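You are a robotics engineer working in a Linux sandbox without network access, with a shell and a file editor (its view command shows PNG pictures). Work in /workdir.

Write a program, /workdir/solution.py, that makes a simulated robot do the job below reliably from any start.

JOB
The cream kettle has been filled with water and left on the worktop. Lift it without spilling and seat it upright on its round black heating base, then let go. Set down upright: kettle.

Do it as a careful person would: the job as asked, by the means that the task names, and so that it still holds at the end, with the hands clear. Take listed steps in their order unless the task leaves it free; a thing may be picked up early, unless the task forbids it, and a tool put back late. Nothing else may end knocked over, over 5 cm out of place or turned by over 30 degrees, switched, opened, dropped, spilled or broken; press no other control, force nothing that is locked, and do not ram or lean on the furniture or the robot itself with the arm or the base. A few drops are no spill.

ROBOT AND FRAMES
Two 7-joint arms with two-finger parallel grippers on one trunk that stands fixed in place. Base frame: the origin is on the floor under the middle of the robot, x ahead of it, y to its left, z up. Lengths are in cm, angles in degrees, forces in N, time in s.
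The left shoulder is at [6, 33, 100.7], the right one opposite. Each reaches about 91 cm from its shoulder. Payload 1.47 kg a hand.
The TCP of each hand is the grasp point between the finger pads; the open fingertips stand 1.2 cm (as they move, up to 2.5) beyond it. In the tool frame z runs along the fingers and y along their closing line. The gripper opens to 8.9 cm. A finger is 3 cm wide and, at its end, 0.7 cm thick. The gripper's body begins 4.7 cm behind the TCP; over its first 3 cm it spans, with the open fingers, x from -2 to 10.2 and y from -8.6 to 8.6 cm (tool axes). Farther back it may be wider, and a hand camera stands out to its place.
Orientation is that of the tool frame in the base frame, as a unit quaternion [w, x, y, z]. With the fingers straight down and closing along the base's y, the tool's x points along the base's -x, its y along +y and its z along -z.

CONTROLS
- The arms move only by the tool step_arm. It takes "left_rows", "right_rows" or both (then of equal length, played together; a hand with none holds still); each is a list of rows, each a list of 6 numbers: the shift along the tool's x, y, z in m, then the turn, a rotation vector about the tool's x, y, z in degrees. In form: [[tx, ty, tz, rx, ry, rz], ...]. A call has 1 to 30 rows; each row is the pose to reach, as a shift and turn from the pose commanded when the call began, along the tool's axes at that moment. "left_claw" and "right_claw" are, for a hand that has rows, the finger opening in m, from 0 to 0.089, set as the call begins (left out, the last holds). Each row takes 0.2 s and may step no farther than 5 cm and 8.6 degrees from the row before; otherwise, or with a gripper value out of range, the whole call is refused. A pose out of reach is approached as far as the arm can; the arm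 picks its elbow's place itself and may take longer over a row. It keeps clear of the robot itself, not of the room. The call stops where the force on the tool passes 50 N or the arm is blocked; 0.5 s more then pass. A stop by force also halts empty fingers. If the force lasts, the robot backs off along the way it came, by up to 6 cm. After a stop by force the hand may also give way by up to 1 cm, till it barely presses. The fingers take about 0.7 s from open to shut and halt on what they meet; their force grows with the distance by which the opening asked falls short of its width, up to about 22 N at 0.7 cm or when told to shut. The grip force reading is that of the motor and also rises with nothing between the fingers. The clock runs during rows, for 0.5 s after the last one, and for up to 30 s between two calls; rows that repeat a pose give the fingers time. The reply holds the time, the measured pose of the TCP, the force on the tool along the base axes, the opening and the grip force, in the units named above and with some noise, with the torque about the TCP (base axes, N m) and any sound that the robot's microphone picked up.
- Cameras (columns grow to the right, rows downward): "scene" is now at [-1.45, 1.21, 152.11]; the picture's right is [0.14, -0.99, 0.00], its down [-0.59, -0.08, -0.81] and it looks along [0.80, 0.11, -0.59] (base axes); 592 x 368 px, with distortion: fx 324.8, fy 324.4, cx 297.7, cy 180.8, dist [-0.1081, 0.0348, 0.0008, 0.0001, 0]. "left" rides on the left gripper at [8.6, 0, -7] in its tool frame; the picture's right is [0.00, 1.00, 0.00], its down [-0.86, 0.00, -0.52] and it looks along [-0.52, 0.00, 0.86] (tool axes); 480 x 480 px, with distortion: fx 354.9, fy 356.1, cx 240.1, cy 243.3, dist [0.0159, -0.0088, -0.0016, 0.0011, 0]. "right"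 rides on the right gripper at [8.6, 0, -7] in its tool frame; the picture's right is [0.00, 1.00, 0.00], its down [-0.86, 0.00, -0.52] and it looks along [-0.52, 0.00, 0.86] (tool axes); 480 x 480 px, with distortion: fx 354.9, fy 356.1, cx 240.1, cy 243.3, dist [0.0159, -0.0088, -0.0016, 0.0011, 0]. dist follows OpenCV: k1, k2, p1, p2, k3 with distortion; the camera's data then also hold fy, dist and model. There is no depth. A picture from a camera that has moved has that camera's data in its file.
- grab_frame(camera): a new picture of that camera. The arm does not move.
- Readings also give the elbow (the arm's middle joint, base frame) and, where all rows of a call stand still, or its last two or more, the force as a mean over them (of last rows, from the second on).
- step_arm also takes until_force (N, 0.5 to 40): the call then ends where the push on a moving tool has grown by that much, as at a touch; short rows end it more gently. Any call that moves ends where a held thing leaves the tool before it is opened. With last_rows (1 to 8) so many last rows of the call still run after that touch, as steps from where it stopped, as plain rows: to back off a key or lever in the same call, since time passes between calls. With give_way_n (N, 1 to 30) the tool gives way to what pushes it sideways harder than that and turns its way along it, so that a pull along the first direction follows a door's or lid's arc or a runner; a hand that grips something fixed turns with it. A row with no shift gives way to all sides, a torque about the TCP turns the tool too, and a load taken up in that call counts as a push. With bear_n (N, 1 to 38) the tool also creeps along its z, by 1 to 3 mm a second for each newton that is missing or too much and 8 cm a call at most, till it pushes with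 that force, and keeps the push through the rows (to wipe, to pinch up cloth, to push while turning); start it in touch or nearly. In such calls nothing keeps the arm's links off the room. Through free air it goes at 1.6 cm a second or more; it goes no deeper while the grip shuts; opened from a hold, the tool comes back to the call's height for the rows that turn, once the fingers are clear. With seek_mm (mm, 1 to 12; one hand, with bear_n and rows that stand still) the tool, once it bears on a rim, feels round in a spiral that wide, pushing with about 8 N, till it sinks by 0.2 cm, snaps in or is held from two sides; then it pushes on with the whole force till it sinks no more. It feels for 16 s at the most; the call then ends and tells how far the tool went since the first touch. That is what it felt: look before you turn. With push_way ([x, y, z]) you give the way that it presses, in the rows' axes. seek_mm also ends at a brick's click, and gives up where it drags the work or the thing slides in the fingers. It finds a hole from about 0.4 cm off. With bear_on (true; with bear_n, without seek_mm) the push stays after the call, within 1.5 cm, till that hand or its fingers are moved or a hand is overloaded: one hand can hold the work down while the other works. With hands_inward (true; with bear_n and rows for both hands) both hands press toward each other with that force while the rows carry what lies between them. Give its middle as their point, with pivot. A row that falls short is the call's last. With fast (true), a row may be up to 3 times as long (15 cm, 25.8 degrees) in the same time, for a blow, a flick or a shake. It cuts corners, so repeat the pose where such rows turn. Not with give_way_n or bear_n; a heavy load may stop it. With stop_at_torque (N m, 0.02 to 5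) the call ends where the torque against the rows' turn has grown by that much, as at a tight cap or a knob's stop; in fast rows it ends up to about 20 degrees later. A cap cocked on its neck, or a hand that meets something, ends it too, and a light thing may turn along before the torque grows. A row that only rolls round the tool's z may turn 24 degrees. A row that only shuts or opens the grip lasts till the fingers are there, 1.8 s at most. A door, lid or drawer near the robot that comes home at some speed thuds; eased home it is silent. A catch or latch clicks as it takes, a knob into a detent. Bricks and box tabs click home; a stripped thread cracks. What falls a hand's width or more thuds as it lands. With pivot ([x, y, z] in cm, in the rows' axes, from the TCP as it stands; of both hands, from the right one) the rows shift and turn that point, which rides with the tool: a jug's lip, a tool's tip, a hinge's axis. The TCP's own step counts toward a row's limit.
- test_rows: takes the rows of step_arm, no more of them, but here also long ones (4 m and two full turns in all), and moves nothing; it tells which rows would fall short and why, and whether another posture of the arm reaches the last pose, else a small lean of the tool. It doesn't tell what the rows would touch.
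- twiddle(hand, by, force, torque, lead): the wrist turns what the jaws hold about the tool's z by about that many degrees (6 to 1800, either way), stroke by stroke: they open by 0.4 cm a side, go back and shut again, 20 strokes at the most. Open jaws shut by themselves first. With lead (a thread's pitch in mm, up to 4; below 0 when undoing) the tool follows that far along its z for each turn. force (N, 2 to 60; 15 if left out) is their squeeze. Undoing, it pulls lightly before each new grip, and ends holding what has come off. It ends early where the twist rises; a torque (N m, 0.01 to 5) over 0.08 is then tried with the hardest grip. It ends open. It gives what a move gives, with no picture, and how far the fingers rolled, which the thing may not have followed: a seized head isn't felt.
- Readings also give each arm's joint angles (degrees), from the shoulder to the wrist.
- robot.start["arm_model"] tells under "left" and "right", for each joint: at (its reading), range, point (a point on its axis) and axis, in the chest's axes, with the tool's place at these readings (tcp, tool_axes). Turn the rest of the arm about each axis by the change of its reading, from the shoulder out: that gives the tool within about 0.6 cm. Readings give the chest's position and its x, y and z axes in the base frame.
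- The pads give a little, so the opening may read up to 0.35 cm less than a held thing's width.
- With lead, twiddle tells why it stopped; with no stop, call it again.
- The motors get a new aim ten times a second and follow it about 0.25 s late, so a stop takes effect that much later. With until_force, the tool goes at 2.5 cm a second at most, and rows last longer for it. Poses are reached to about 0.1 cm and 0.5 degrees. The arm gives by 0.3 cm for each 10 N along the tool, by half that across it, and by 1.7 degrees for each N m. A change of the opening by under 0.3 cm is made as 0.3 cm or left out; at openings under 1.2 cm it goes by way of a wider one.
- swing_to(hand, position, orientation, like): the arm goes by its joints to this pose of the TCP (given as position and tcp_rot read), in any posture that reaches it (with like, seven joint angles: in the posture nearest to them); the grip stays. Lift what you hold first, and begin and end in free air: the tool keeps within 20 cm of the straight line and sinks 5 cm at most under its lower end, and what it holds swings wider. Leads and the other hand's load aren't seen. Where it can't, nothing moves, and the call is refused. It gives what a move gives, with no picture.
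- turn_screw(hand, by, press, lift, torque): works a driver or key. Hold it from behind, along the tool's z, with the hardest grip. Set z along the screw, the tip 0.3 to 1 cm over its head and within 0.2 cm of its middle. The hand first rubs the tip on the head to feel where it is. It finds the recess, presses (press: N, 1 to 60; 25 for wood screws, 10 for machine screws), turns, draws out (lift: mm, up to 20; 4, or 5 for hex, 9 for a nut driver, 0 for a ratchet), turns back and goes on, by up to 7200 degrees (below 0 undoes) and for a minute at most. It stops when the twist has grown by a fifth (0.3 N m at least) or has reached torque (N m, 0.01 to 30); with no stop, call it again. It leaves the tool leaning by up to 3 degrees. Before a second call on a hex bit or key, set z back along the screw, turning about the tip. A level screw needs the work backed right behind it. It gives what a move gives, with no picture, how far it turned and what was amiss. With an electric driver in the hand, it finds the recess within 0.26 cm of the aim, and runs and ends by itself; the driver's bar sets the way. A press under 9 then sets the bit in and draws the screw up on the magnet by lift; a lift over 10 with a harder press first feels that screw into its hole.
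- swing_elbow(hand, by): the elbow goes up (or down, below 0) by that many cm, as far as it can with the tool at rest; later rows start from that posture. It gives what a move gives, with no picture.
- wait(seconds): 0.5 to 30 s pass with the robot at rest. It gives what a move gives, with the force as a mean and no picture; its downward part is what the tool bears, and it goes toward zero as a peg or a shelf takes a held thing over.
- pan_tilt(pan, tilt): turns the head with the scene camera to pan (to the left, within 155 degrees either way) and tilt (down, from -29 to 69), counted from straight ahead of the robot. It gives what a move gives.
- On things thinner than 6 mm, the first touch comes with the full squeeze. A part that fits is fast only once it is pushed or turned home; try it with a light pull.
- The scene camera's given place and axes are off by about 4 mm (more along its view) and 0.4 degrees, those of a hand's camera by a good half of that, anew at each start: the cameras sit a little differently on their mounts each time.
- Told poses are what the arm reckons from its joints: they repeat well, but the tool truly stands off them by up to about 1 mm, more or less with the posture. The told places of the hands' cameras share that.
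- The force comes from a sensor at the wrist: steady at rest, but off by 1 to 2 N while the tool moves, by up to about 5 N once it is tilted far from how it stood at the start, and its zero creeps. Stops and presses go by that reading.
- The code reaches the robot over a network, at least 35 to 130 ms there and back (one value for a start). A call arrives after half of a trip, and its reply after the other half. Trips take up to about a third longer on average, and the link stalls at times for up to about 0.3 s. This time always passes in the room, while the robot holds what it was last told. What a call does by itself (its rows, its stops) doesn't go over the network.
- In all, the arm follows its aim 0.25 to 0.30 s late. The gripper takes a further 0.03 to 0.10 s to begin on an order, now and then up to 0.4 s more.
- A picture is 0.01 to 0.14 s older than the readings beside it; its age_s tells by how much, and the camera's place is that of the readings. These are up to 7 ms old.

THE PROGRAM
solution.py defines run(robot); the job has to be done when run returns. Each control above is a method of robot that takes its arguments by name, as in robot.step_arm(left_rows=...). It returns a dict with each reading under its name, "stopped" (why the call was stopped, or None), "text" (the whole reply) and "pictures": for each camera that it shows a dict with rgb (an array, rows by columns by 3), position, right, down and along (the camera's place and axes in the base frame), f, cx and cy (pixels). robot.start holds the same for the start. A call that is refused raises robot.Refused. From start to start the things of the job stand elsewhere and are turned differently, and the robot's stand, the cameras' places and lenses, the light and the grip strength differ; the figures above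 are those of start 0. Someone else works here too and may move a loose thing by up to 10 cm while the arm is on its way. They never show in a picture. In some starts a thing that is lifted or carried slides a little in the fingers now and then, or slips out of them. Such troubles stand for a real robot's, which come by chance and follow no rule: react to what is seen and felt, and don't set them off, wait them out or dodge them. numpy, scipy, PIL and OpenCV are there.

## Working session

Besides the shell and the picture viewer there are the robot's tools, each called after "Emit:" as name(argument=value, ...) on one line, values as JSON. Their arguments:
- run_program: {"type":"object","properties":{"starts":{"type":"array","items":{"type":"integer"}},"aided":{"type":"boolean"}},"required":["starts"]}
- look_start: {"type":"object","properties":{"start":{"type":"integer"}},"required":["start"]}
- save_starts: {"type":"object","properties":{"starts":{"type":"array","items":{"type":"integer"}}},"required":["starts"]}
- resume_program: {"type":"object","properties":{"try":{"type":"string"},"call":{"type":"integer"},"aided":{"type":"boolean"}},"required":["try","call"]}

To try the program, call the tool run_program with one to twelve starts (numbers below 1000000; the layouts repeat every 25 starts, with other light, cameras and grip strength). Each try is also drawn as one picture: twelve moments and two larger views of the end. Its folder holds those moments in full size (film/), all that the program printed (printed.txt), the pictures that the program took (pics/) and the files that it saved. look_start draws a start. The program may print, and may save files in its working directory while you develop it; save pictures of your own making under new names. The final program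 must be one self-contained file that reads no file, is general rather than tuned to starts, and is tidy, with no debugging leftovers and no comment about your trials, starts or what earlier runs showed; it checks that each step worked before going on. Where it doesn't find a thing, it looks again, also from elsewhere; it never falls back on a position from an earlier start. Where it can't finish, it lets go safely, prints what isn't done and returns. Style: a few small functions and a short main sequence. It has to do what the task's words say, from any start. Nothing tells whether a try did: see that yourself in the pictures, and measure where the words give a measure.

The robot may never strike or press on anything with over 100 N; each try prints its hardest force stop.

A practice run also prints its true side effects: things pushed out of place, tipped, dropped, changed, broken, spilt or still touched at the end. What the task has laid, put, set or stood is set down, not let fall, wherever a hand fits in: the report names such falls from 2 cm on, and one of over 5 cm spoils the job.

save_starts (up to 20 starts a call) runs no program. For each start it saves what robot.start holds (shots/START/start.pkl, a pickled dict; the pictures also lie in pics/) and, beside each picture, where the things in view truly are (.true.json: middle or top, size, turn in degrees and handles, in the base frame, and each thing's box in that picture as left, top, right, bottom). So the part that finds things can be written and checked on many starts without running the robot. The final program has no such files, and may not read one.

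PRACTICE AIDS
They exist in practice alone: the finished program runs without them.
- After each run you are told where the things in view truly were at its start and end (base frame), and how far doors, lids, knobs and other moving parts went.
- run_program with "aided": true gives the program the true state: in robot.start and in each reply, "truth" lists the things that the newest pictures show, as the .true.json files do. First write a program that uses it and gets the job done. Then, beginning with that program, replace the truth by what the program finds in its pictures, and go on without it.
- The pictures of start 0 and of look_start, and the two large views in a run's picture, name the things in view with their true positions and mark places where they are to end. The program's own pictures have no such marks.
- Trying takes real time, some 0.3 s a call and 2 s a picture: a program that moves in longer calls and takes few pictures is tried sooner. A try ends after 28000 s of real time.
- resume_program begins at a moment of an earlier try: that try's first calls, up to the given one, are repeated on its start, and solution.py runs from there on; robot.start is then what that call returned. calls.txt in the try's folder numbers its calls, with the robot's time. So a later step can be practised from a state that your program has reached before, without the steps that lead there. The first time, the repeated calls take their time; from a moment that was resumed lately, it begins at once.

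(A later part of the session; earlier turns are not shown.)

View /tmp/z.png

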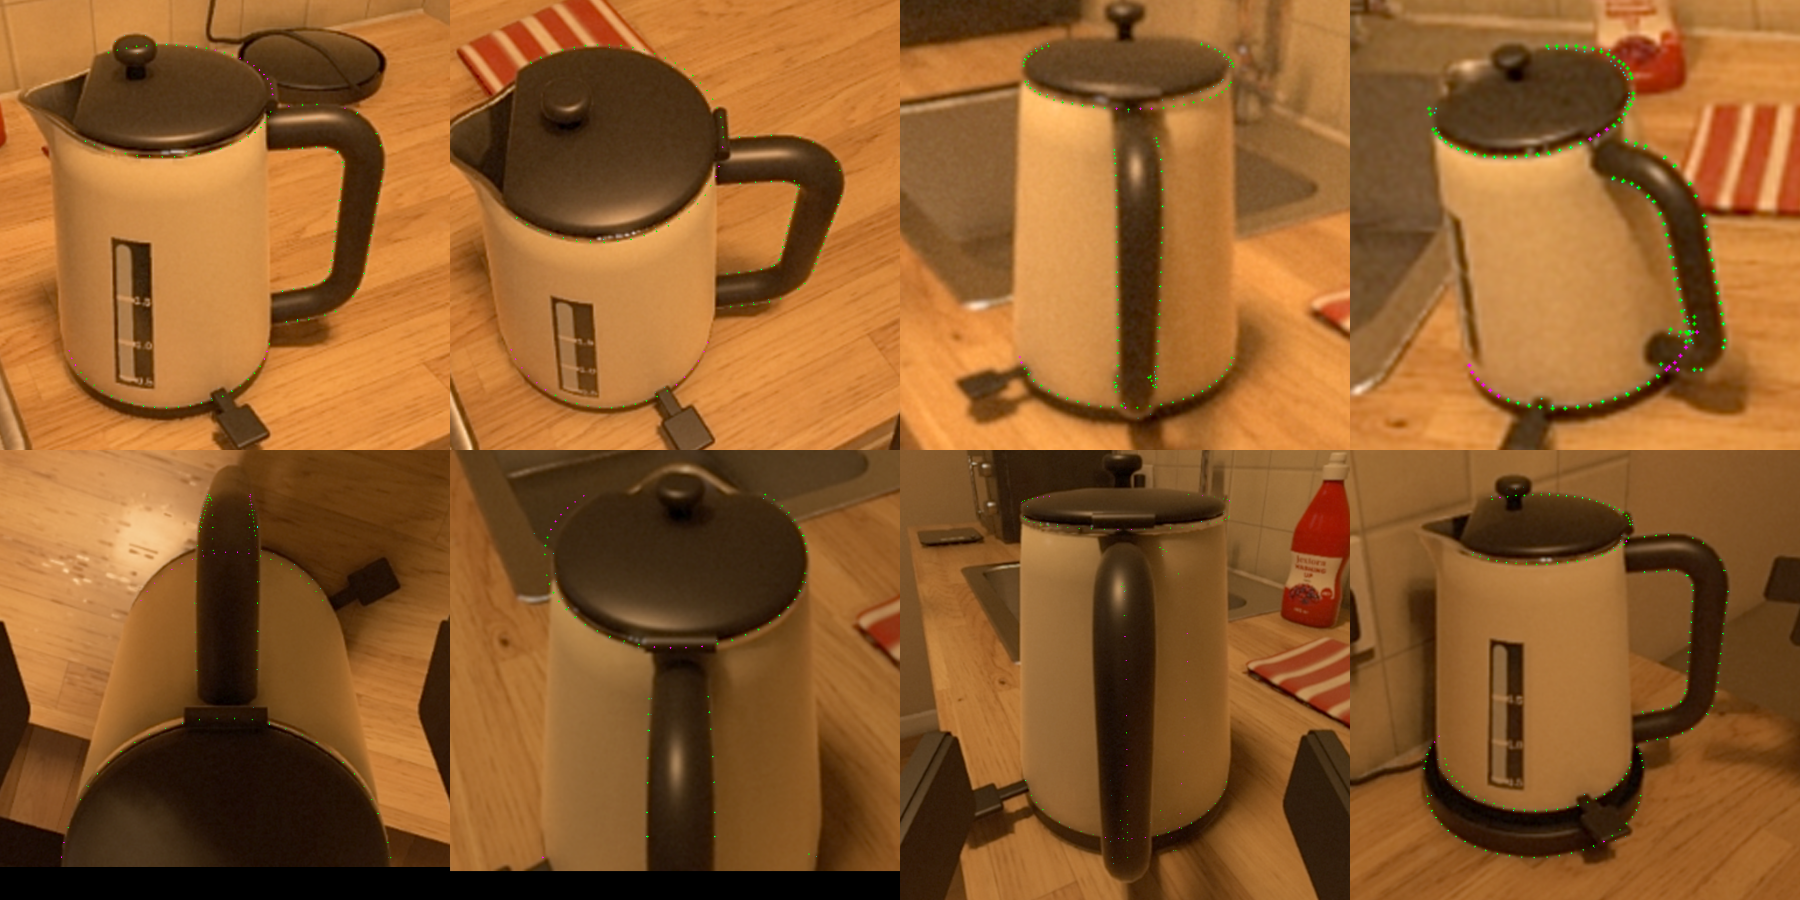

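```bash
cd /workdir; ls; ls dev runs shots; cat dev/base.py; cat dev/plan.py
```

```text
dev
pics
runs
shots
solution.py
start0
dev:
base.py
draw.py
e1.py
e2.py
e3.py
e4.py
e5.py
e6.py
geo.py
kin.py
plan.py
show.sh
vis.py

runs:
002_start0
003_start10
004_start10
005_start10
006_start1
007_start6
008_start6
009_start12

shots:
0
1
10
11
12
13
14
15
16
17
18
19
2
3
4
5
6
7
8
9
import numpy as np, cv2, json, time
from scipy.spatial.transform import Rotation as Rot

def quat_R(q): return Rot.from_quat([q[1],q[2],q[3],q[0]]).as_matrix()
def R_quat(R):
    q=Rot.from_matrix(R).as_quat(); return [float(q[3]),float(q[0]),float(q[1]),float(q[2])]
def pose(r,h): return np.array(r[h+'_position'],float), quat_R(r[h+'_tcp_rot'])
def tool_R(head,pitch,flip=False):
    """fingers point along heading (deg), pitched down; camera on top unless flip"""
    a,b=np.radians([head,pitch])
    z=np.array([np.cos(a)*np.cos(b),np.sin(a)*np.cos(b),-np.sin(b)])
    x=np.array([np.cos(a)*np.sin(b),np.sin(a)*np.sin(b),np.cos(b)])
    if flip: x=-x
    return np.column_stack([x,np.cross(z,x),z])
def brief(r,h):
    p,R=pose(r,h)
    return f"t={r['time']} p={p.round(2)} z={R[:,2].round(3)} x={R[:,0].round(3)} F={r[h+'_contact_force']} T={r[h+'_ft_torque']} gap={r[h+'_finger_gap']} gf={r[h+'_finger_force']} q={r[h+'_joint angles']} stop={r['stopped']}"
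class Bot:
    def __init__(s,robot): s.robot=robot; s.r=robot.start
    def swing(s,h,p,R,**k):
        s.r=s.robot.swing_to(hand=h,position=[float(v) for v in p],orientation=R_quat(R),**k); print('swing',brief(s.r,h)); return s.r
    def line(s,h,p=None,R=None,step=3.,turn=6.,claw=None,hold=0,**k):
        p0,R0=pose(s.r,h)
        p=p0 if p is None else np.array(p,float); R=R0 if R is None else R
        d=R0.T@(p-p0); w=Rot.from_matrix(R0.T@R).as_rotvec(degrees=True)
        n=int(max(1,np.ceil(np.linalg.norm(d)/step),np.ceil(np.linalg.norm(w)/turn)))
        if n+hold>30:
            f=25/n
            s.line(h,p0+f*(p-p0),R0@Rot.from_rotvec(w*f,degrees=True).as_matrix(),step,turn,claw,0,**k)
            if s.r['stopped']: return s.r
            return s.line(h,p,R,step,turn,claw,hold,**k)
        rows=[[*map(float,d*i/n/100),*map(float,w*i/n)] for i in range(1,n+1)]
        rows+= [rows[-1]]*hold
        kw={h+'_rows':rows}
        if claw is not None: kw[h+'_claw']=claw
        s.r=s.robot.step_arm(**kw,**k); print('line',brief(s.r,h)); return s.r
    def pic(s,cam):
        r=s.robot.grab_frame(camera=cam); s.last=r; return r['pictures'][cam]
def thing(r,name):
    t=r['truth']
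    if isinstance(t,dict): t=t.get('things',t)
    for x in t:
        if x['name']==name: return x
UP = np.array([0., 0., 1.])
WORKTOP = 91.0
WORKTOP_EDGE = 46.0

def heading(deg):
    return np.array([np.cos(np.radians(deg)), np.sin(np.radians(deg)), 0.])

class Arm:
    def __init__(self, start, hand):
        model, chest = start['arm_model'][hand], np.array(start['chest position'])
        self.zero, self.limits = np.array(model['at']), np.array(model['range'])
        self.points, self.tcp = np.array(model['point']) + chest, np.array(model['tcp']) + chest
        self.axes = np.array(model['axis']) / np.linalg.norm(model['axis'], axis=1)[:, None]
        self.tool = Rot.from_matrix(np.transpose(model['tool_axes'])).as_matrix()

    def forward(self, q):
        R, shift, points, axes = np.tile(np.eye(3), (len(q), 1, 1)), np.zeros((len(q), 3)), [], []
        for point, axis, angle in zip(self.points, self.axes, np.radians(q - self.zero).T):
            points.append(R @ point + shift)
            axes.append(R @ axis)
            R = R @ Rot.from_rotvec(angle[:, None] * axis).as_matrix()
            shift = points[-1] - R @ point
        return R @ self.tcp + shift, R @ self.tool, np.stack(points, 1), np.stack(axes, 1)

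    def solve(self, q, p, R, rounds):
        for _ in range(rounds):
            tcp, tool, points, axes = self.forward(q)
            miss = np.hstack([p - tcp, 25 * Rot.from_matrix(R @ tool.transpose(0, 2, 1)).as_rotvec()])
            J = np.concatenate([np.cross(axes, tcp[:, None] - points), 25 * axes], 2)
            step = (J @ np.linalg.solve(J.transpose(0, 2, 1) @ J + .5 * np.eye(6), miss[..., None]))[..., 0]
            step /= np.maximum(1, np.abs(step).max(1) / .4)[:, None]
            q = np.clip(q + np.degrees(step), *self.limits.T)
        return q, np.linalg.norm(miss, axis=1)

    def balls(self, q):
        tcp, tool, P, A = self.forward(q)
        fore = A[:, 4] * np.sign(np.sum(A[:, 4] * (P[:, 4] - P[:, 3]), 1))[:, None]
        arm = [P[:, 3] + 4.5 * A[:, 3], P[:, 3] - 4.5 * A[:, 3], P[:, 4] + 4 * A[:, 5], P[:, 4] - 4 * A[:, 5],
               *[P[:, 4] - d * fore for d in (10, 18, 26, 34)], tcp - 24 * tool[..., 2], tcp - 17 * tool[..., 2]]
        hand = [tcp + tool @ v for v in ([0, 0, -9], [6, 0, -9], [0, 3, -2], [0, -3, -2])]
        return np.stack(arm + hand, 1)

def clearance(balls, kettle):
    x, y, z = np.moveaxis(balls, -1, 0)
    room = np.hypot(np.maximum(WORKTOP_EDGE - x, 0), np.maximum(z - WORKTOP, 0))
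    jug = np.hypot(np.maximum(np.hypot(x - kettle[0], y - kettle[1]) - 13.6, 0), np.maximum(z - kettle[2] - 23, 0))
    return np.minimum(room, jug) - 5.5

def between(a, b, step=3., turn=6.):
    (p0, R0), (p1, R1) = a, b
    w = Rot.from_matrix(R0.T @ R1).as_rotvec()
    n = int(max(1, np.ceil(np.linalg.norm(p1 - p0) / step), np.ceil(np.degrees(np.linalg.norm(w)) / turn)))
    return [(p0 + (p1 - p0) * i / n, R0 @ Rot.from_rotvec(w * i / n).as_matrix()) for i in range(1, n + 1)]

def track(arm, q, poses, kettle):
    """margins of postures q along poses"""
    m = dict(lim=np.full(len(q), 99.), clear=np.full(len(q), 99.), miss=np.zeros(len(q)), jump=np.zeros(len(q)))
    for a, b in zip(poses, poses[1:]):
        for p, R in between(a, b):
            q1, miss = arm.solve(q, p, R, 4)
            m['jump'] = np.maximum(m['jump'], np.abs(q1 - q).max(1)); q = q1
            m['miss'] = np.maximum(m['miss'], miss)
            m['lim'] = np.minimum(m['lim'], np.minimum(q - arm.limits[:, 0], arm.limits[:, 1] - q).min(1))
            m['clear'] = np.minimum(m['clear'], clearance(arm.balls(q)[:, :10], kettle).min(1))
    return q, m

def postures(arm, p, R, n=150):
    q = np.random.default_rng(0).uniform([-90, -60, -90, 30, -170, -60, -170], [90, 70, 90, 150, 170, 130, 170], (n, 7))
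    q, miss = arm.solve(q, p, R, 40)
    return q[miss < .05]

def score(m):
    return np.min([m['lim'] / 20, m['clear'] / 4, (40 - m['jump']) / 20, (0.25 - m['miss']) / .15], 0)

def hook_pose(c, head, back=0., up=0.):
    return np.array(c[:3]) - (9.1 + back) * heading(head) + (14.6 + up) * UP, tool_R(head, -6)

def carry_route(c, head, base, end):
    lift = np.array([c[0], c[1], WORKTOP + 4]); over = np.array([base[0], base[1], WORKTOP + 4])
    return [hook_pose(c, head, 10, 18), hook_pose(c, head, 8.5), hook_pose(c, head)] + \
        [hook_pose(lift + f * (over - lift), head + f * (end - head)) for f in np.linspace(0, 1, 5)] + [hook_pose(over, end, 0, -2.3)]

def shoulder_load(arm, q, weight=14., ahead=8.6):
    tcp, tool, P, A = arm.forward(q)
    fore = A[:, 4] * np.sign(np.sum(A[:, 4] * (P[:, 4] - P[:, 3]), 1))[:, None]
    upper = A[:, 2] * np.sign(np.sum(A[:, 2] * (P[:, 3] - P[:, 1]), 1))[:, None]
    z = tool[..., 2]
    parts = [(18.3, P[:, 1] + 12.9 * upper), (16.1, P[:, 3] - .8 * upper), (16.9, P[:, 4] - 22.7 * fore), (13, P[:, 4] - 2.6 * fore),
             (13, tcp - 21.4 * z + .15 * (P[:, 4] - tcp + 24.7 * z)), (10, tcp - 11 * z), (weight, tcp + ahead * z)]
    moment = sum(w * np.cross(p - P[:, 1], UP) for w, p in parts) / 100
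    return np.abs(np.sum(moment * A[:, 1], 1)), np.abs(np.sum(moment * A[:, 2], 1))
```

```bash
cd /workdir; cat dev/vis.py; cat dev/e6.py; cat dev/e5.py; cat dev/geo.py; cat dev/draw.py; cat dev/show.sh
```

```text
import cv2
import numpy as np
from scipy.ndimage import map_coordinates, maximum_filter
from scipy.spatial.transform import Rotation as Rot

UP = np.array([0., 0., 1.])
WORKTOP = 91.0

def heading(degrees):
    angle = np.radians(degrees)
    return np.stack([np.cos(angle), np.sin(angle), 0 * angle], -1)

def rotation(place):
    return Rot.from_euler('zxy', np.asarray(place)[..., 3:], degrees=True).as_matrix()

def ring(radius, height, half, dark_inside=True, span=180):
    angles = np.arange(-span + 3., span, 6)
    tangents = heading(angles + (90 if dark_inside else -90))
    return [[*(radius * heading(a) + height * UP), *t, 0, half] for a, t in zip(angles, tangents)]

def tube(corners, radius):
    line = np.array([[r, 0, h] for r, h in corners])
    return [[*(a + f * (b - a)), *(way * (b - a)), radius, 0] for a, b in zip(line, line[1:])
            for f in np.arange(.4, np.linalg.norm(b - a), .8) / np.linalg.norm(b - a) for way in (1, -1)]

BODY = np.array(ring(7.75, 1.2, 1, False) + ring(6.05, 19.3, -1, span=132) + ring(6.05, 20.0, 1, span=132))
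HANDLE = np.array(tube([(6.8, 17.85), (9.5, 18.1), (11.1, 17.4), (11.95, 15.8), (12.5, 7), (12, 5.3), (10.5, 4.4), (8.4, 3.9)], 1.16))
KETTLE = np.vstack([BODY, HANDLE])
BASE = np.array(ring(8.95, 2.3, 1) + ring(8.95, 0.1, -1))

def project(picture, points):
    x, y, depth = np.moveaxis((points - picture['position']) @ np.transpose([picture['right'], picture['down'], picture['along']]), -1, 0)
    x, y = np.clip(np.array([x, y]) / np.maximum(depth, 1e-3), -1.6, 1.6)
    k1, k2, p1, p2, k3 = picture['dist']
    r2 = x * x + y * y
    gain = 1 + r2 * (k1 + r2 * (k2 + r2 * k3))
    return np.stack([picture['cx'] + picture['f'] * (x * gain + 2 * p1 * x * y + p2 * (r2 + 2 * x * x)),
                     picture['cy'] + picture['fy'] * (y * gain + 2 * p2 * x * y + p1 * (r2 + 2 * y * y))], -1)

def behind_kettle(points, eye, kettle):
    ray, foot = eye - points, np.asarray(kettle)[..., None, :3]
    nearest = np.sum((foot - points)[..., :2] * ray[..., :2], -1) / np.sum(ray[..., :2] ** 2, -1)
    lid = (foot[..., 2] + 20.5 - points[..., 2]) / ray[..., 2]
    spot = points + np.clip(np.minimum(nearest, lid), 0, 1)[..., None] * ray - foot
    return (np.hypot(spot[..., 0], spot[..., 1]) < 8.1 - .08 * spot[..., 2]) & (spot[..., 2] > -.5)

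def outline(model, places, picture, kettle=None):
    R = np.swapaxes(rotation(places), -1, -2)
    points, eye = model[:, :3] @ R + places[..., None, :3], picture['position']
    normals = np.cross(model[:, 3:6] @ R, eye - points)
    normals /= np.linalg.norm(normals, axis=-1, keepdims=True)
    points = points + model[:, 6:7] * normals
    seen = normals[..., 2] * model[:, 7] >= 0
    if kettle is None:
        seen &= (model[:, 6] == 0) | ~behind_kettle(points, eye, places)
    else:
        seen &= ~behind_kettle(points, eye, kettle)
    pixels = project(picture, points)
    seen &= np.all((pixels > 4) & (pixels < np.array(picture['rgb'].shape[1::-1]) - 5), -1)
    return points, normals, seen

def brightness(picture):
    return cv2.GaussianBlur(picture['rgb'].astype(np.float32) @ np.float32([.6, .3, .1]), (0, 0), .7) + 6

def sample(image, pixels):
    return map_coordinates(image, [pixels[..., 1], pixels[..., 0]], order=1, mode='nearest')

def contrast(model, places, picture, kettle=None):
    points, normals, seen = outline(model, places, picture, kettle)
    image = np.log(brightness(picture))
    step = sample(image, project(picture, points + 1.3 * normals)) - sample(cv2.erode(image, np.ones((3, 3))), project(picture, points - .6 * normals))
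    return np.sum(np.clip(step, -.3, 1.) * seen, -1) / np.maximum(seen.sum(-1), len(model) / 4)

def search(model, pictures, height=WORKTOP, kettle=None):
    x, y = np.meshgrid(np.arange(48., 104), np.arange(-36., 60))
    places = np.zeros((x.size, 6))
    places[:, :3] = np.c_[x.ravel(), y.ravel(), np.full(x.size, height)]
    score = sum(maximum_filter(m, 3) + m for m in (contrast(model[::2], places, p, kettle).reshape(x.shape) for p in pictures))
    return places[score.argmax()], score

def edges(model, place, picture, kettle, reach):
    points, normals, seen = outline(model, place, picture, kettle)
    offsets = np.linspace(-1, 1, 41) * (reach + .5)
    profile = sample(brightness(picture), project(picture, points[:, None] + offsets[:, None] * normals[:, None]))
    rise = np.maximum(np.diff(profile), 0)
    peak = np.argmax(rise / np.sqrt(profile[:, 1:]) * np.exp(-.5 * (offsets[1:] / (reach + .3)) ** 2), 1)
    middle = (offsets[1:] + offsets[:-1]) / 2
    pixel = np.linalg.norm(place[:3] - picture['position']) / picture['f']
    window = np.abs(middle - middle[peak][:, None]) < 2.5 * pixel
    weight = window * rise ** 2 + 1e-9
    found = points + (weight @ middle / weight.sum(1))[:, None] * normals
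    dark, light = (sample(brightness(picture), project(picture, found + s * 2.5 * pixel * normals)) for s in (-1, 1))
    return found, normals, seen, light > 1.35 * dark

def fit(model, place, pictures, spread, kettle=None):
    prior, place = np.array(place, float), np.array(place, float)
    for reach in (1.6, 1.2, .8, .5, .3, .3):
        rows, misses, hits, total = [np.diag(1 / np.array(spread))], [(prior - place) / spread], 0, 0
        for picture in pictures:
            found, normals, seen, sharp = edges(model, place, picture, kettle, reach + (.5 if len(pictures) > 1 else 0))
            moved = outline(model, place + np.vstack([np.zeros(6), .01 * np.eye(6)]), picture)[0]
            miss = np.sum((found - moved[0]) * normals, 1)
            scale = np.linalg.norm(place[:3] - picture['position']) / 200
            weight = (seen & sharp) / scale / np.sqrt(1 + (miss / (reach / 2 + (.3 if len(pictures) > 1 else 0))) ** 4)
            rows.append(100 * np.sum((moved[1:] - moved[0]) * normals, 2).T * weight[:, None])
            misses.append(miss * weight)
            hits, total = hits + np.sum(seen & sharp & (np.abs(miss) < 1.5 * scale + (.3 if len(pictures) > 1 else 0))), total + seen.sum()
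        place += np.linalg.lstsq(np.vstack(rows), np.concatenate(misses), rcond=None)[0]
    return place, hits / max(total, 30)
def kstate(b,cam='scene'):
    b.pic(cam); k=thing(b.last,'kettle'); l=thing(b.last,'kettle lid'); B=thing(b.last,'kettle base')
    print('   kettle',k and (k['centre'],k['yaw'],k['tilt'],k['foot_top_z']),'lid',l and l['centre'],'base',B and (B['centre'],B['tilt'])); return k
def axis(k):
    yaw=np.radians(k['yaw']); u=np.array([np.cos(yaw),np.sin(yaw),0])
    c=np.array(k['centre'])-2.8*u; c[2]=91; return c,u
def go(b,H,poses,**k):
    p0,R0=pose(b.r,H); pts=[]
    for a,c in zip([(p0,R0)]+poses,poses): pts+=between(a,c,k.get('step',2.),k.get('turn',4.))
    k.pop('step',None); k.pop('turn',None)
    while pts:
        p0,R0=pose(b.r,H)
        rows=[[*map(float,R0.T@(p-p0)/100),*map(float,Rot.from_matrix(R0.T@R).as_rotvec(degrees=True))] for p,R in pts[:30]]; pts=pts[30:]
        b.r=b.robot.step_arm(**{H+'_rows':rows},**k); print('go',brief(b.r,H))
        if b.r['stopped']: return False
    return True
def run(robot):
    b=Bot(robot); A={h:Arm(robot.start,h) for h in ('left','right')}
    k=thing(robot.start,'kettle'); c,u=axis(k); head=(k['yaw']+360)%360-180; base=np.array(thing(robot.start,'kettle base')['centre'])
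    H=min(A,key=lambda h:np.linalg.norm(A[h].points[0]-base)); O='left' if H=='right' else 'right'; side=1 if O=='left' else -1
    sh=A[H].points[0]; az=np.degrees(np.arctan2(base[1]-sh[1],base[0]-sh[0])); best=(-9,)
    for dh in (-12,12,-24,24):
        route=carry_route(c,head,base,az+dh); q=postures(A[H],*route[0]); q1,m=track(A[H],q,route,[0,200,0]); sc=score(m); i=sc.argmax()
        if sc[i]>best[0]: best=(sc[i],route,q[i],q1[i],az+dh)
    sc,route,q,q1,end=best; print(H,sc,q.round(),q1.round())
    for h in A: b.line(h,np.minimum(pose(b.r,h)[0],[32,99,999])*[1,1,0]+[0,0,130])
    b.swing(O,[40,10+48*side,128],tool_R(-52*side,8))
    b.swing(H,*route[0],like=[float(v) for v in q]); b.pic(H)
    go(b,H,route[1:2]); b.pic(H)
    go(b,H,route[2:3],step=1,**{H+'_claw':.06})
    b.line(H,claw=0.,hold=4)
    go(b,H,route[3:4],step=.7); kstate(b)
    go(b,H,route[4:-1]); kstate(b)
    back=np.degrees(np.arctan2(A[O].points[0][1]-base[1],A[O].points[0][0]-base[0]))-25*side
    b.line(O,base*[1,1,0]+38*heading(back)+118*UP,tool_R(back+180,5)); kstate(b,O)
    for off in (0,.4,.8,1.3):
        print('== offset',off)
        over=np.array([base[0],base[1],WORKTOP+4])+off*heading(end+90*side)
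        go(b,H,[hook_pose(over,end)]); kstate(b,O)
        go(b,H,[hook_pose(over,end,0,-3.5)],step=.2,until_force=11); kstate(b,O)
        b.r=robot.wait(seconds=.5); print(brief(b.r,H))
        b.line(H,claw=0.06,hold=3); kstate(b,O)
        base=np.array(thing(b.last,'kettle base')['centre'])
        b.line(H,claw=0.,hold=4)
        go(b,H,[hook_pose(over,end)],step=.7)
    go(b,H,[hook_pose([*base[:2],95],end)])
    go(b,H,[hook_pose([*base[:2],95],end,0,-3.5)],step=.2,until_force=11)
    b.line(H,claw=0.06,hold=3)
    go(b,H,[hook_pose([*base[:2],93],end,10,0)]); kstate(b,O); kstate(b,H)
def kstate(b,cam='scene'):
    b.pic(cam); k=thing(b.last,'kettle'); print('   kettle',k and (axis(k)[0].round(1),k['yaw'],k['tilt'],k['foot_top_z'])); return k
def axis(k):
    yaw=np.radians(k['yaw']); u=np.array([np.cos(yaw),np.sin(yaw),0])
    c=np.array(k['centre'])-2.8*u; c[2]=91; return c,u
def run(robot):
    b=Bot(robot); H='left'; Z=np.array([0,0,1.]); arm=Arm(robot.start,H)
    k=thing(robot.start,'kettle'); c,u=axis(k); y0=k['yaw']
    def P(y,up=0): return (c+10*heading(y)+(18.3+up)*UP, tool_R(y,70))
    poses=[P(y0,8)]+[P(y) for y in np.linspace(y0,-100,12)]+[P(-100,8)]
    q=postures(arm,*poses[0]); q1,m=track(arm,q,poses,c); i=score(m).argmax(); print(q[i])
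    b.swing('right',[35,-40,125],tool_R(0,90,True))
    b.swing(H,*poses[0],like=[float(v) for v in q[i]]); b.pic(H)
    b.line(H,*P(y0,4),claw=0.05); b.pic(H)
    b.line(H,*P(y0),step=1.5,until_force=6)
    if b.r['stopped']: return
    b.line(H,claw=0.0,hold=4); b.pic(H); kstate(b)
    for y in np.arange(y0-10,-100,-12):
        b.line(H,*P(y),step=1,turn=3); kstate(b)
        if b.r['stopped']: break
    b.line(H,claw=0.05,hold=3)
    b.line(H,pose(b.r,H)[0]+8*Z); kstate(b)
import numpy as np, cv2, json
from PIL import Image
def load(f):
    c=json.load(open(f.replace('.png','.json')))
    c={k:(np.array(v) if isinstance(v,list) else v) for k,v in c.items()}
    c['rgb']=np.array(Image.open(f).convert('RGB')); return c
def proj(c,P):
    P=np.asarray(P,float); sh=P.shape[:-1]
    d=(P.reshape(-1,3)-c['position'])@np.array([c['right'],c['down'],c['along']]).T
    x,y=d[:,0]/d[:,2],d[:,1]/d[:,2]; k1,k2,p1,p2,k3=c['dist']; r2=x*x+y*y
    g=1+k1*r2+k2*r2**2+k3*r2**3
    u=x*g+2*p1*x*y+p2*(r2+2*x*x); v=y*g+p1*(r2+2*y*y)+2*p2*x*y
    return np.stack([c['f']*u+c['cx'],c['fy']*v+c['cy']],-1).reshape(*sh,2)
def draw(pic, items, S=2, crop=None):
    im=(255*(pic['rgb']/255.)**.7).astype(np.uint8); im=cv2.resize(im,None,fx=S,fy=S,interpolation=cv2.INTER_CUBIC); allp=[]
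    for model,place,kettle in items:
        place=np.array(place,float)
        P,N,seen=outline(model,place,pic,kettle); F,_,_,sharp=edges(model,place,pic,kettle,.3)
        for p,f,s,h in zip(project(pic,P),project(pic,F),seen,sharp):
            if s:
                allp.append(p); cv2.circle(im,tuple(np.round((p+.5)*S-.5).astype(int)),1,(0,255,0) if h else (255,0,255),-1)
                if h: cv2.circle(im,tuple(np.round((f+.5)*S-.5).astype(int)),0,(0,255,255),-1)
    if crop and allp:
        a=np.array(allp)*S; c=(a.min(0)+a.max(0))/2; w=(a.max(0)-a.min(0)).max()*.62
        M=np.array([[crop/2/w,0,crop/2-c[0]*crop/2/w],[0,crop/2/w,crop/2-c[1]*crop/2/w]]); im=cv2.warpAffine(im,M,(crop,crop),flags=cv2.INTER_LINEAR)
    elif crop: im=cv2.resize(im,(crop,crop))
    return im
def sheet(ims,n,name='/tmp/z.png'):
    h=max(i.shape[0] for i in ims); w=max(i.shape[1] for i in ims); W=np.zeros((h*((len(ims)+n-1)//n),w*n,3),np.uint8)
    for k,i in enumerate(ims): W[(k//n)*h:(k//n)*h+i.shape[0],(k%n)*w:(k%n)*w+i.shape[1]]=i
    cv2.imwrite(name,W[...,::-1])
#!/bin/bash
d=$(ls -d /workdir/runs/* | tail -1); [ -n "$1" ] && d=$(ls -d /workdir/runs/$1*)
sed -e 's/ x=\[[^]]*\]//' -e 's/ q=\[[^]]*\]//' -e 's/ stop=None//' $d/printed.txt | cut -c1-220
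```

```bash
cd /workdir; for d in runs/*; do echo $d; ls $d; ls $d/pics | tr '\n' ' '; echo; done; ls shots/3 shots/3/pics; cat runs/009_start12/pics/$(ls runs/009_start12/pics | grep json | head -3 | tail -1); nproc; ls pics
```

```text
runs/002_start0
calls.txt
film
film.png
pics
printed.txt
solution.py
000_left.json 000_left.png 000_right.json 000_right.png 000_scene.json 000_scene.png 003_left.json 003_left.png 005_left.json 005_left.png 007_left.json 007_left.png 010_right.json 010_right.png 012_right.json 012_right.png 016_right.json 016_right.png 018_right.json 018_right.png 019_scene.json 019_scene.png 
runs/003_start10
calls.txt
film
film.png
pics
printed.txt
solution.py
000_left.json 000_left.png 000_right.json 000_right.png 000_scene.json 000_scene.png 006_right.json 006_right.png 009_scene.json 009_scene.png 011_scene.json 011_scene.png 013_scene.json 013_scene.png 015_scene.json 015_scene.png 017_scene.json 017_scene.png 018_right.json 018_right.png 020_scene.json 020_scene.png 023_scene.json 023_scene.png 027_right.json 027_right.png 030_scene.json 030_scene.png 032_scene.json 032_scene.png 034_scene.json 034_scene.png 036_scene.json 036_scene.png 038_scene.json 038_scene.png 039_right.json 039_right.png 041_scene.json 041_scene.png 044_scene.json 044_scene.png 048_right.json 048_right.png 051_scene.json 051_scene.png 053_scene.json 053_scene.png 055_scene.json 055_scene.png 057_scene.json 057_scene.png 059_scene.json 059_scene.png 060_right.json 060_right.png 062_scene.json 062_scene.png 065_scene.json 065_scene.png 
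runs/004_start10
calls.txt
film
film.png
pics
printed.txt
solution.py
000_left.json 000_left.png 000_right.json 000_right.png 000_scene.json 000_scene.png 006_left.json 006_left.png 008_left.json 008_left.png 011_left.json 011_left.png 
runs/005_start10
calls.txt
film
film.png
pics
printed.txt
solution.py
000_left.json 000_left.png 000_right.json 000_right.png 000_scene.json 000_scene.png 007_right.json 007_right.png 008_scene.json 008_scene.png 010_scene.json 010_scene.png 012_scene.json 012_scene.png 014_scene.json 014_scene.png 016_scene.json 016_scene.png 019_scene.json 019_scene.png 020_right.json 020_right.png 022_scene.json 022_scene.png 025_scene.json 025_scene.png 030_right.json 030_right.png 031_scene.json 031_scene.png 033_scene.json 033_scene.png 035_scene.json 035_scene.png 037_scene.json 037_scene.png 039_scene.json 039_scene.png 042_scene.json 042_scene.png 043_right.json 043_right.png 045_scene.json 045_scene.png 048_scene.json 048_scene.png 053_right.json 053_right.png 054_scene.json 054_scene.png 056_scene.json 056_scene.png 058_scene.json 058_scene.png 060_scene.json 060_scene.png 062_scene.json 062_scene.png 065_scene.json 065_scene.png 066_right.json 066_right.png 068_scene.json 068_scene.png 071_scene.json 071_scene.png 
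runs/006_start1
pics
000_left.json 000_left.png 000_right.json 000_right.png 000_scene.json 000_scene.png 
runs/007_start6
calls.txt
film
film.png
pics
printed.txt
solution.py
000_left.json 000_left.png 000_right.json 000_right.png 000_scene.json 000_scene.png 005_left.json 005_left.png 008_left.json 008_left.png 010_scene.json 010_scene.png 014_scene.json 014_scene.png 016_scene.json 016_scene.png 018_scene.json 018_scene.png 020_scene.json 020_scene.png 022_scene.json 022_scene.png 024_scene.json 024_scene.png 026_scene.json 026_scene.png 028_scene.json 028_scene.png 030_scene.json 030_scene.png 032_scene.json 032_scene.png 034_scene.json 034_scene.png 036_scene.json 036_scene.png 038_scene.json 038_scene.png 041_scene.json 041_scene.png 
runs/008_start6
calls.txt
film
film.png
pics
printed.txt
solution.py
000_left.json 000_left.png 000_right.json 000_right.png 000_scene.json 000_scene.png 004_left.json 004_left.png 006_left.json 006_left.png 010_left.json 010_left.png 011_scene.json 011_scene.png 013_scene.json 013_scene.png 015_scene.json 015_scene.png 017_scene.json 017_scene.png 019_scene.json 019_scene.png 021_scene.json 021_scene.png 023_scene.json 023_scene.png 025_scene.json 025_scene.png 027_scene.json 027_scene.png 029_scene.json 029_scene.png 032_scene.json 032_scene.png 
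runs/009_start12
calls.txt
film
film.png
pics
printed.txt
solution.py
000_left.json 000_left.png 000_right.json 000_right.png 000_scene.json 000_scene.png 006_right.json 006_right.png 009_right.json 009_right.png 014_scene.json 014_scene.png 017_scene.json 017_scene.png 019_left.json 019_left.png 022_left.json 022_left.png 024_left.json 024_left.png 028_left.json 028_left.png 033_left.json 033_left.png 035_left.json 035_left.png 039_left.json 039_left.png 044_left.json 044_left.png 046_left.json 046_left.png 050_left.json 050_left.png 055_left.json 055_left.png 057_left.json 057_left.png 061_left.json 061_left.png 069_left.json 069_left.png 070_right.json 070_right.png 
shots/3:
pics
start.pkl

shots/3/pics:
000_left.json
000_left.png
000_left.true.json
000_right.json
000_right.png
000_right.true.json
000_scene.json
000_scene.png
000_scene.true.json
{"position": [-1.91, 2.09, 151.46], "right": [0.2453, -0.9694, 0.0], "down": [-0.631, -0.1597, -0.7592], "along": [0.736, 0.1863, -0.6508], "f": 294.1, "cx": 297.7, "cy": 180.8, "fy": 293.7, "dist": [-0.1081, 0.0348, 0.0008, 0.0001, 0], "model": "radial", "age_s": 0.039}2
```

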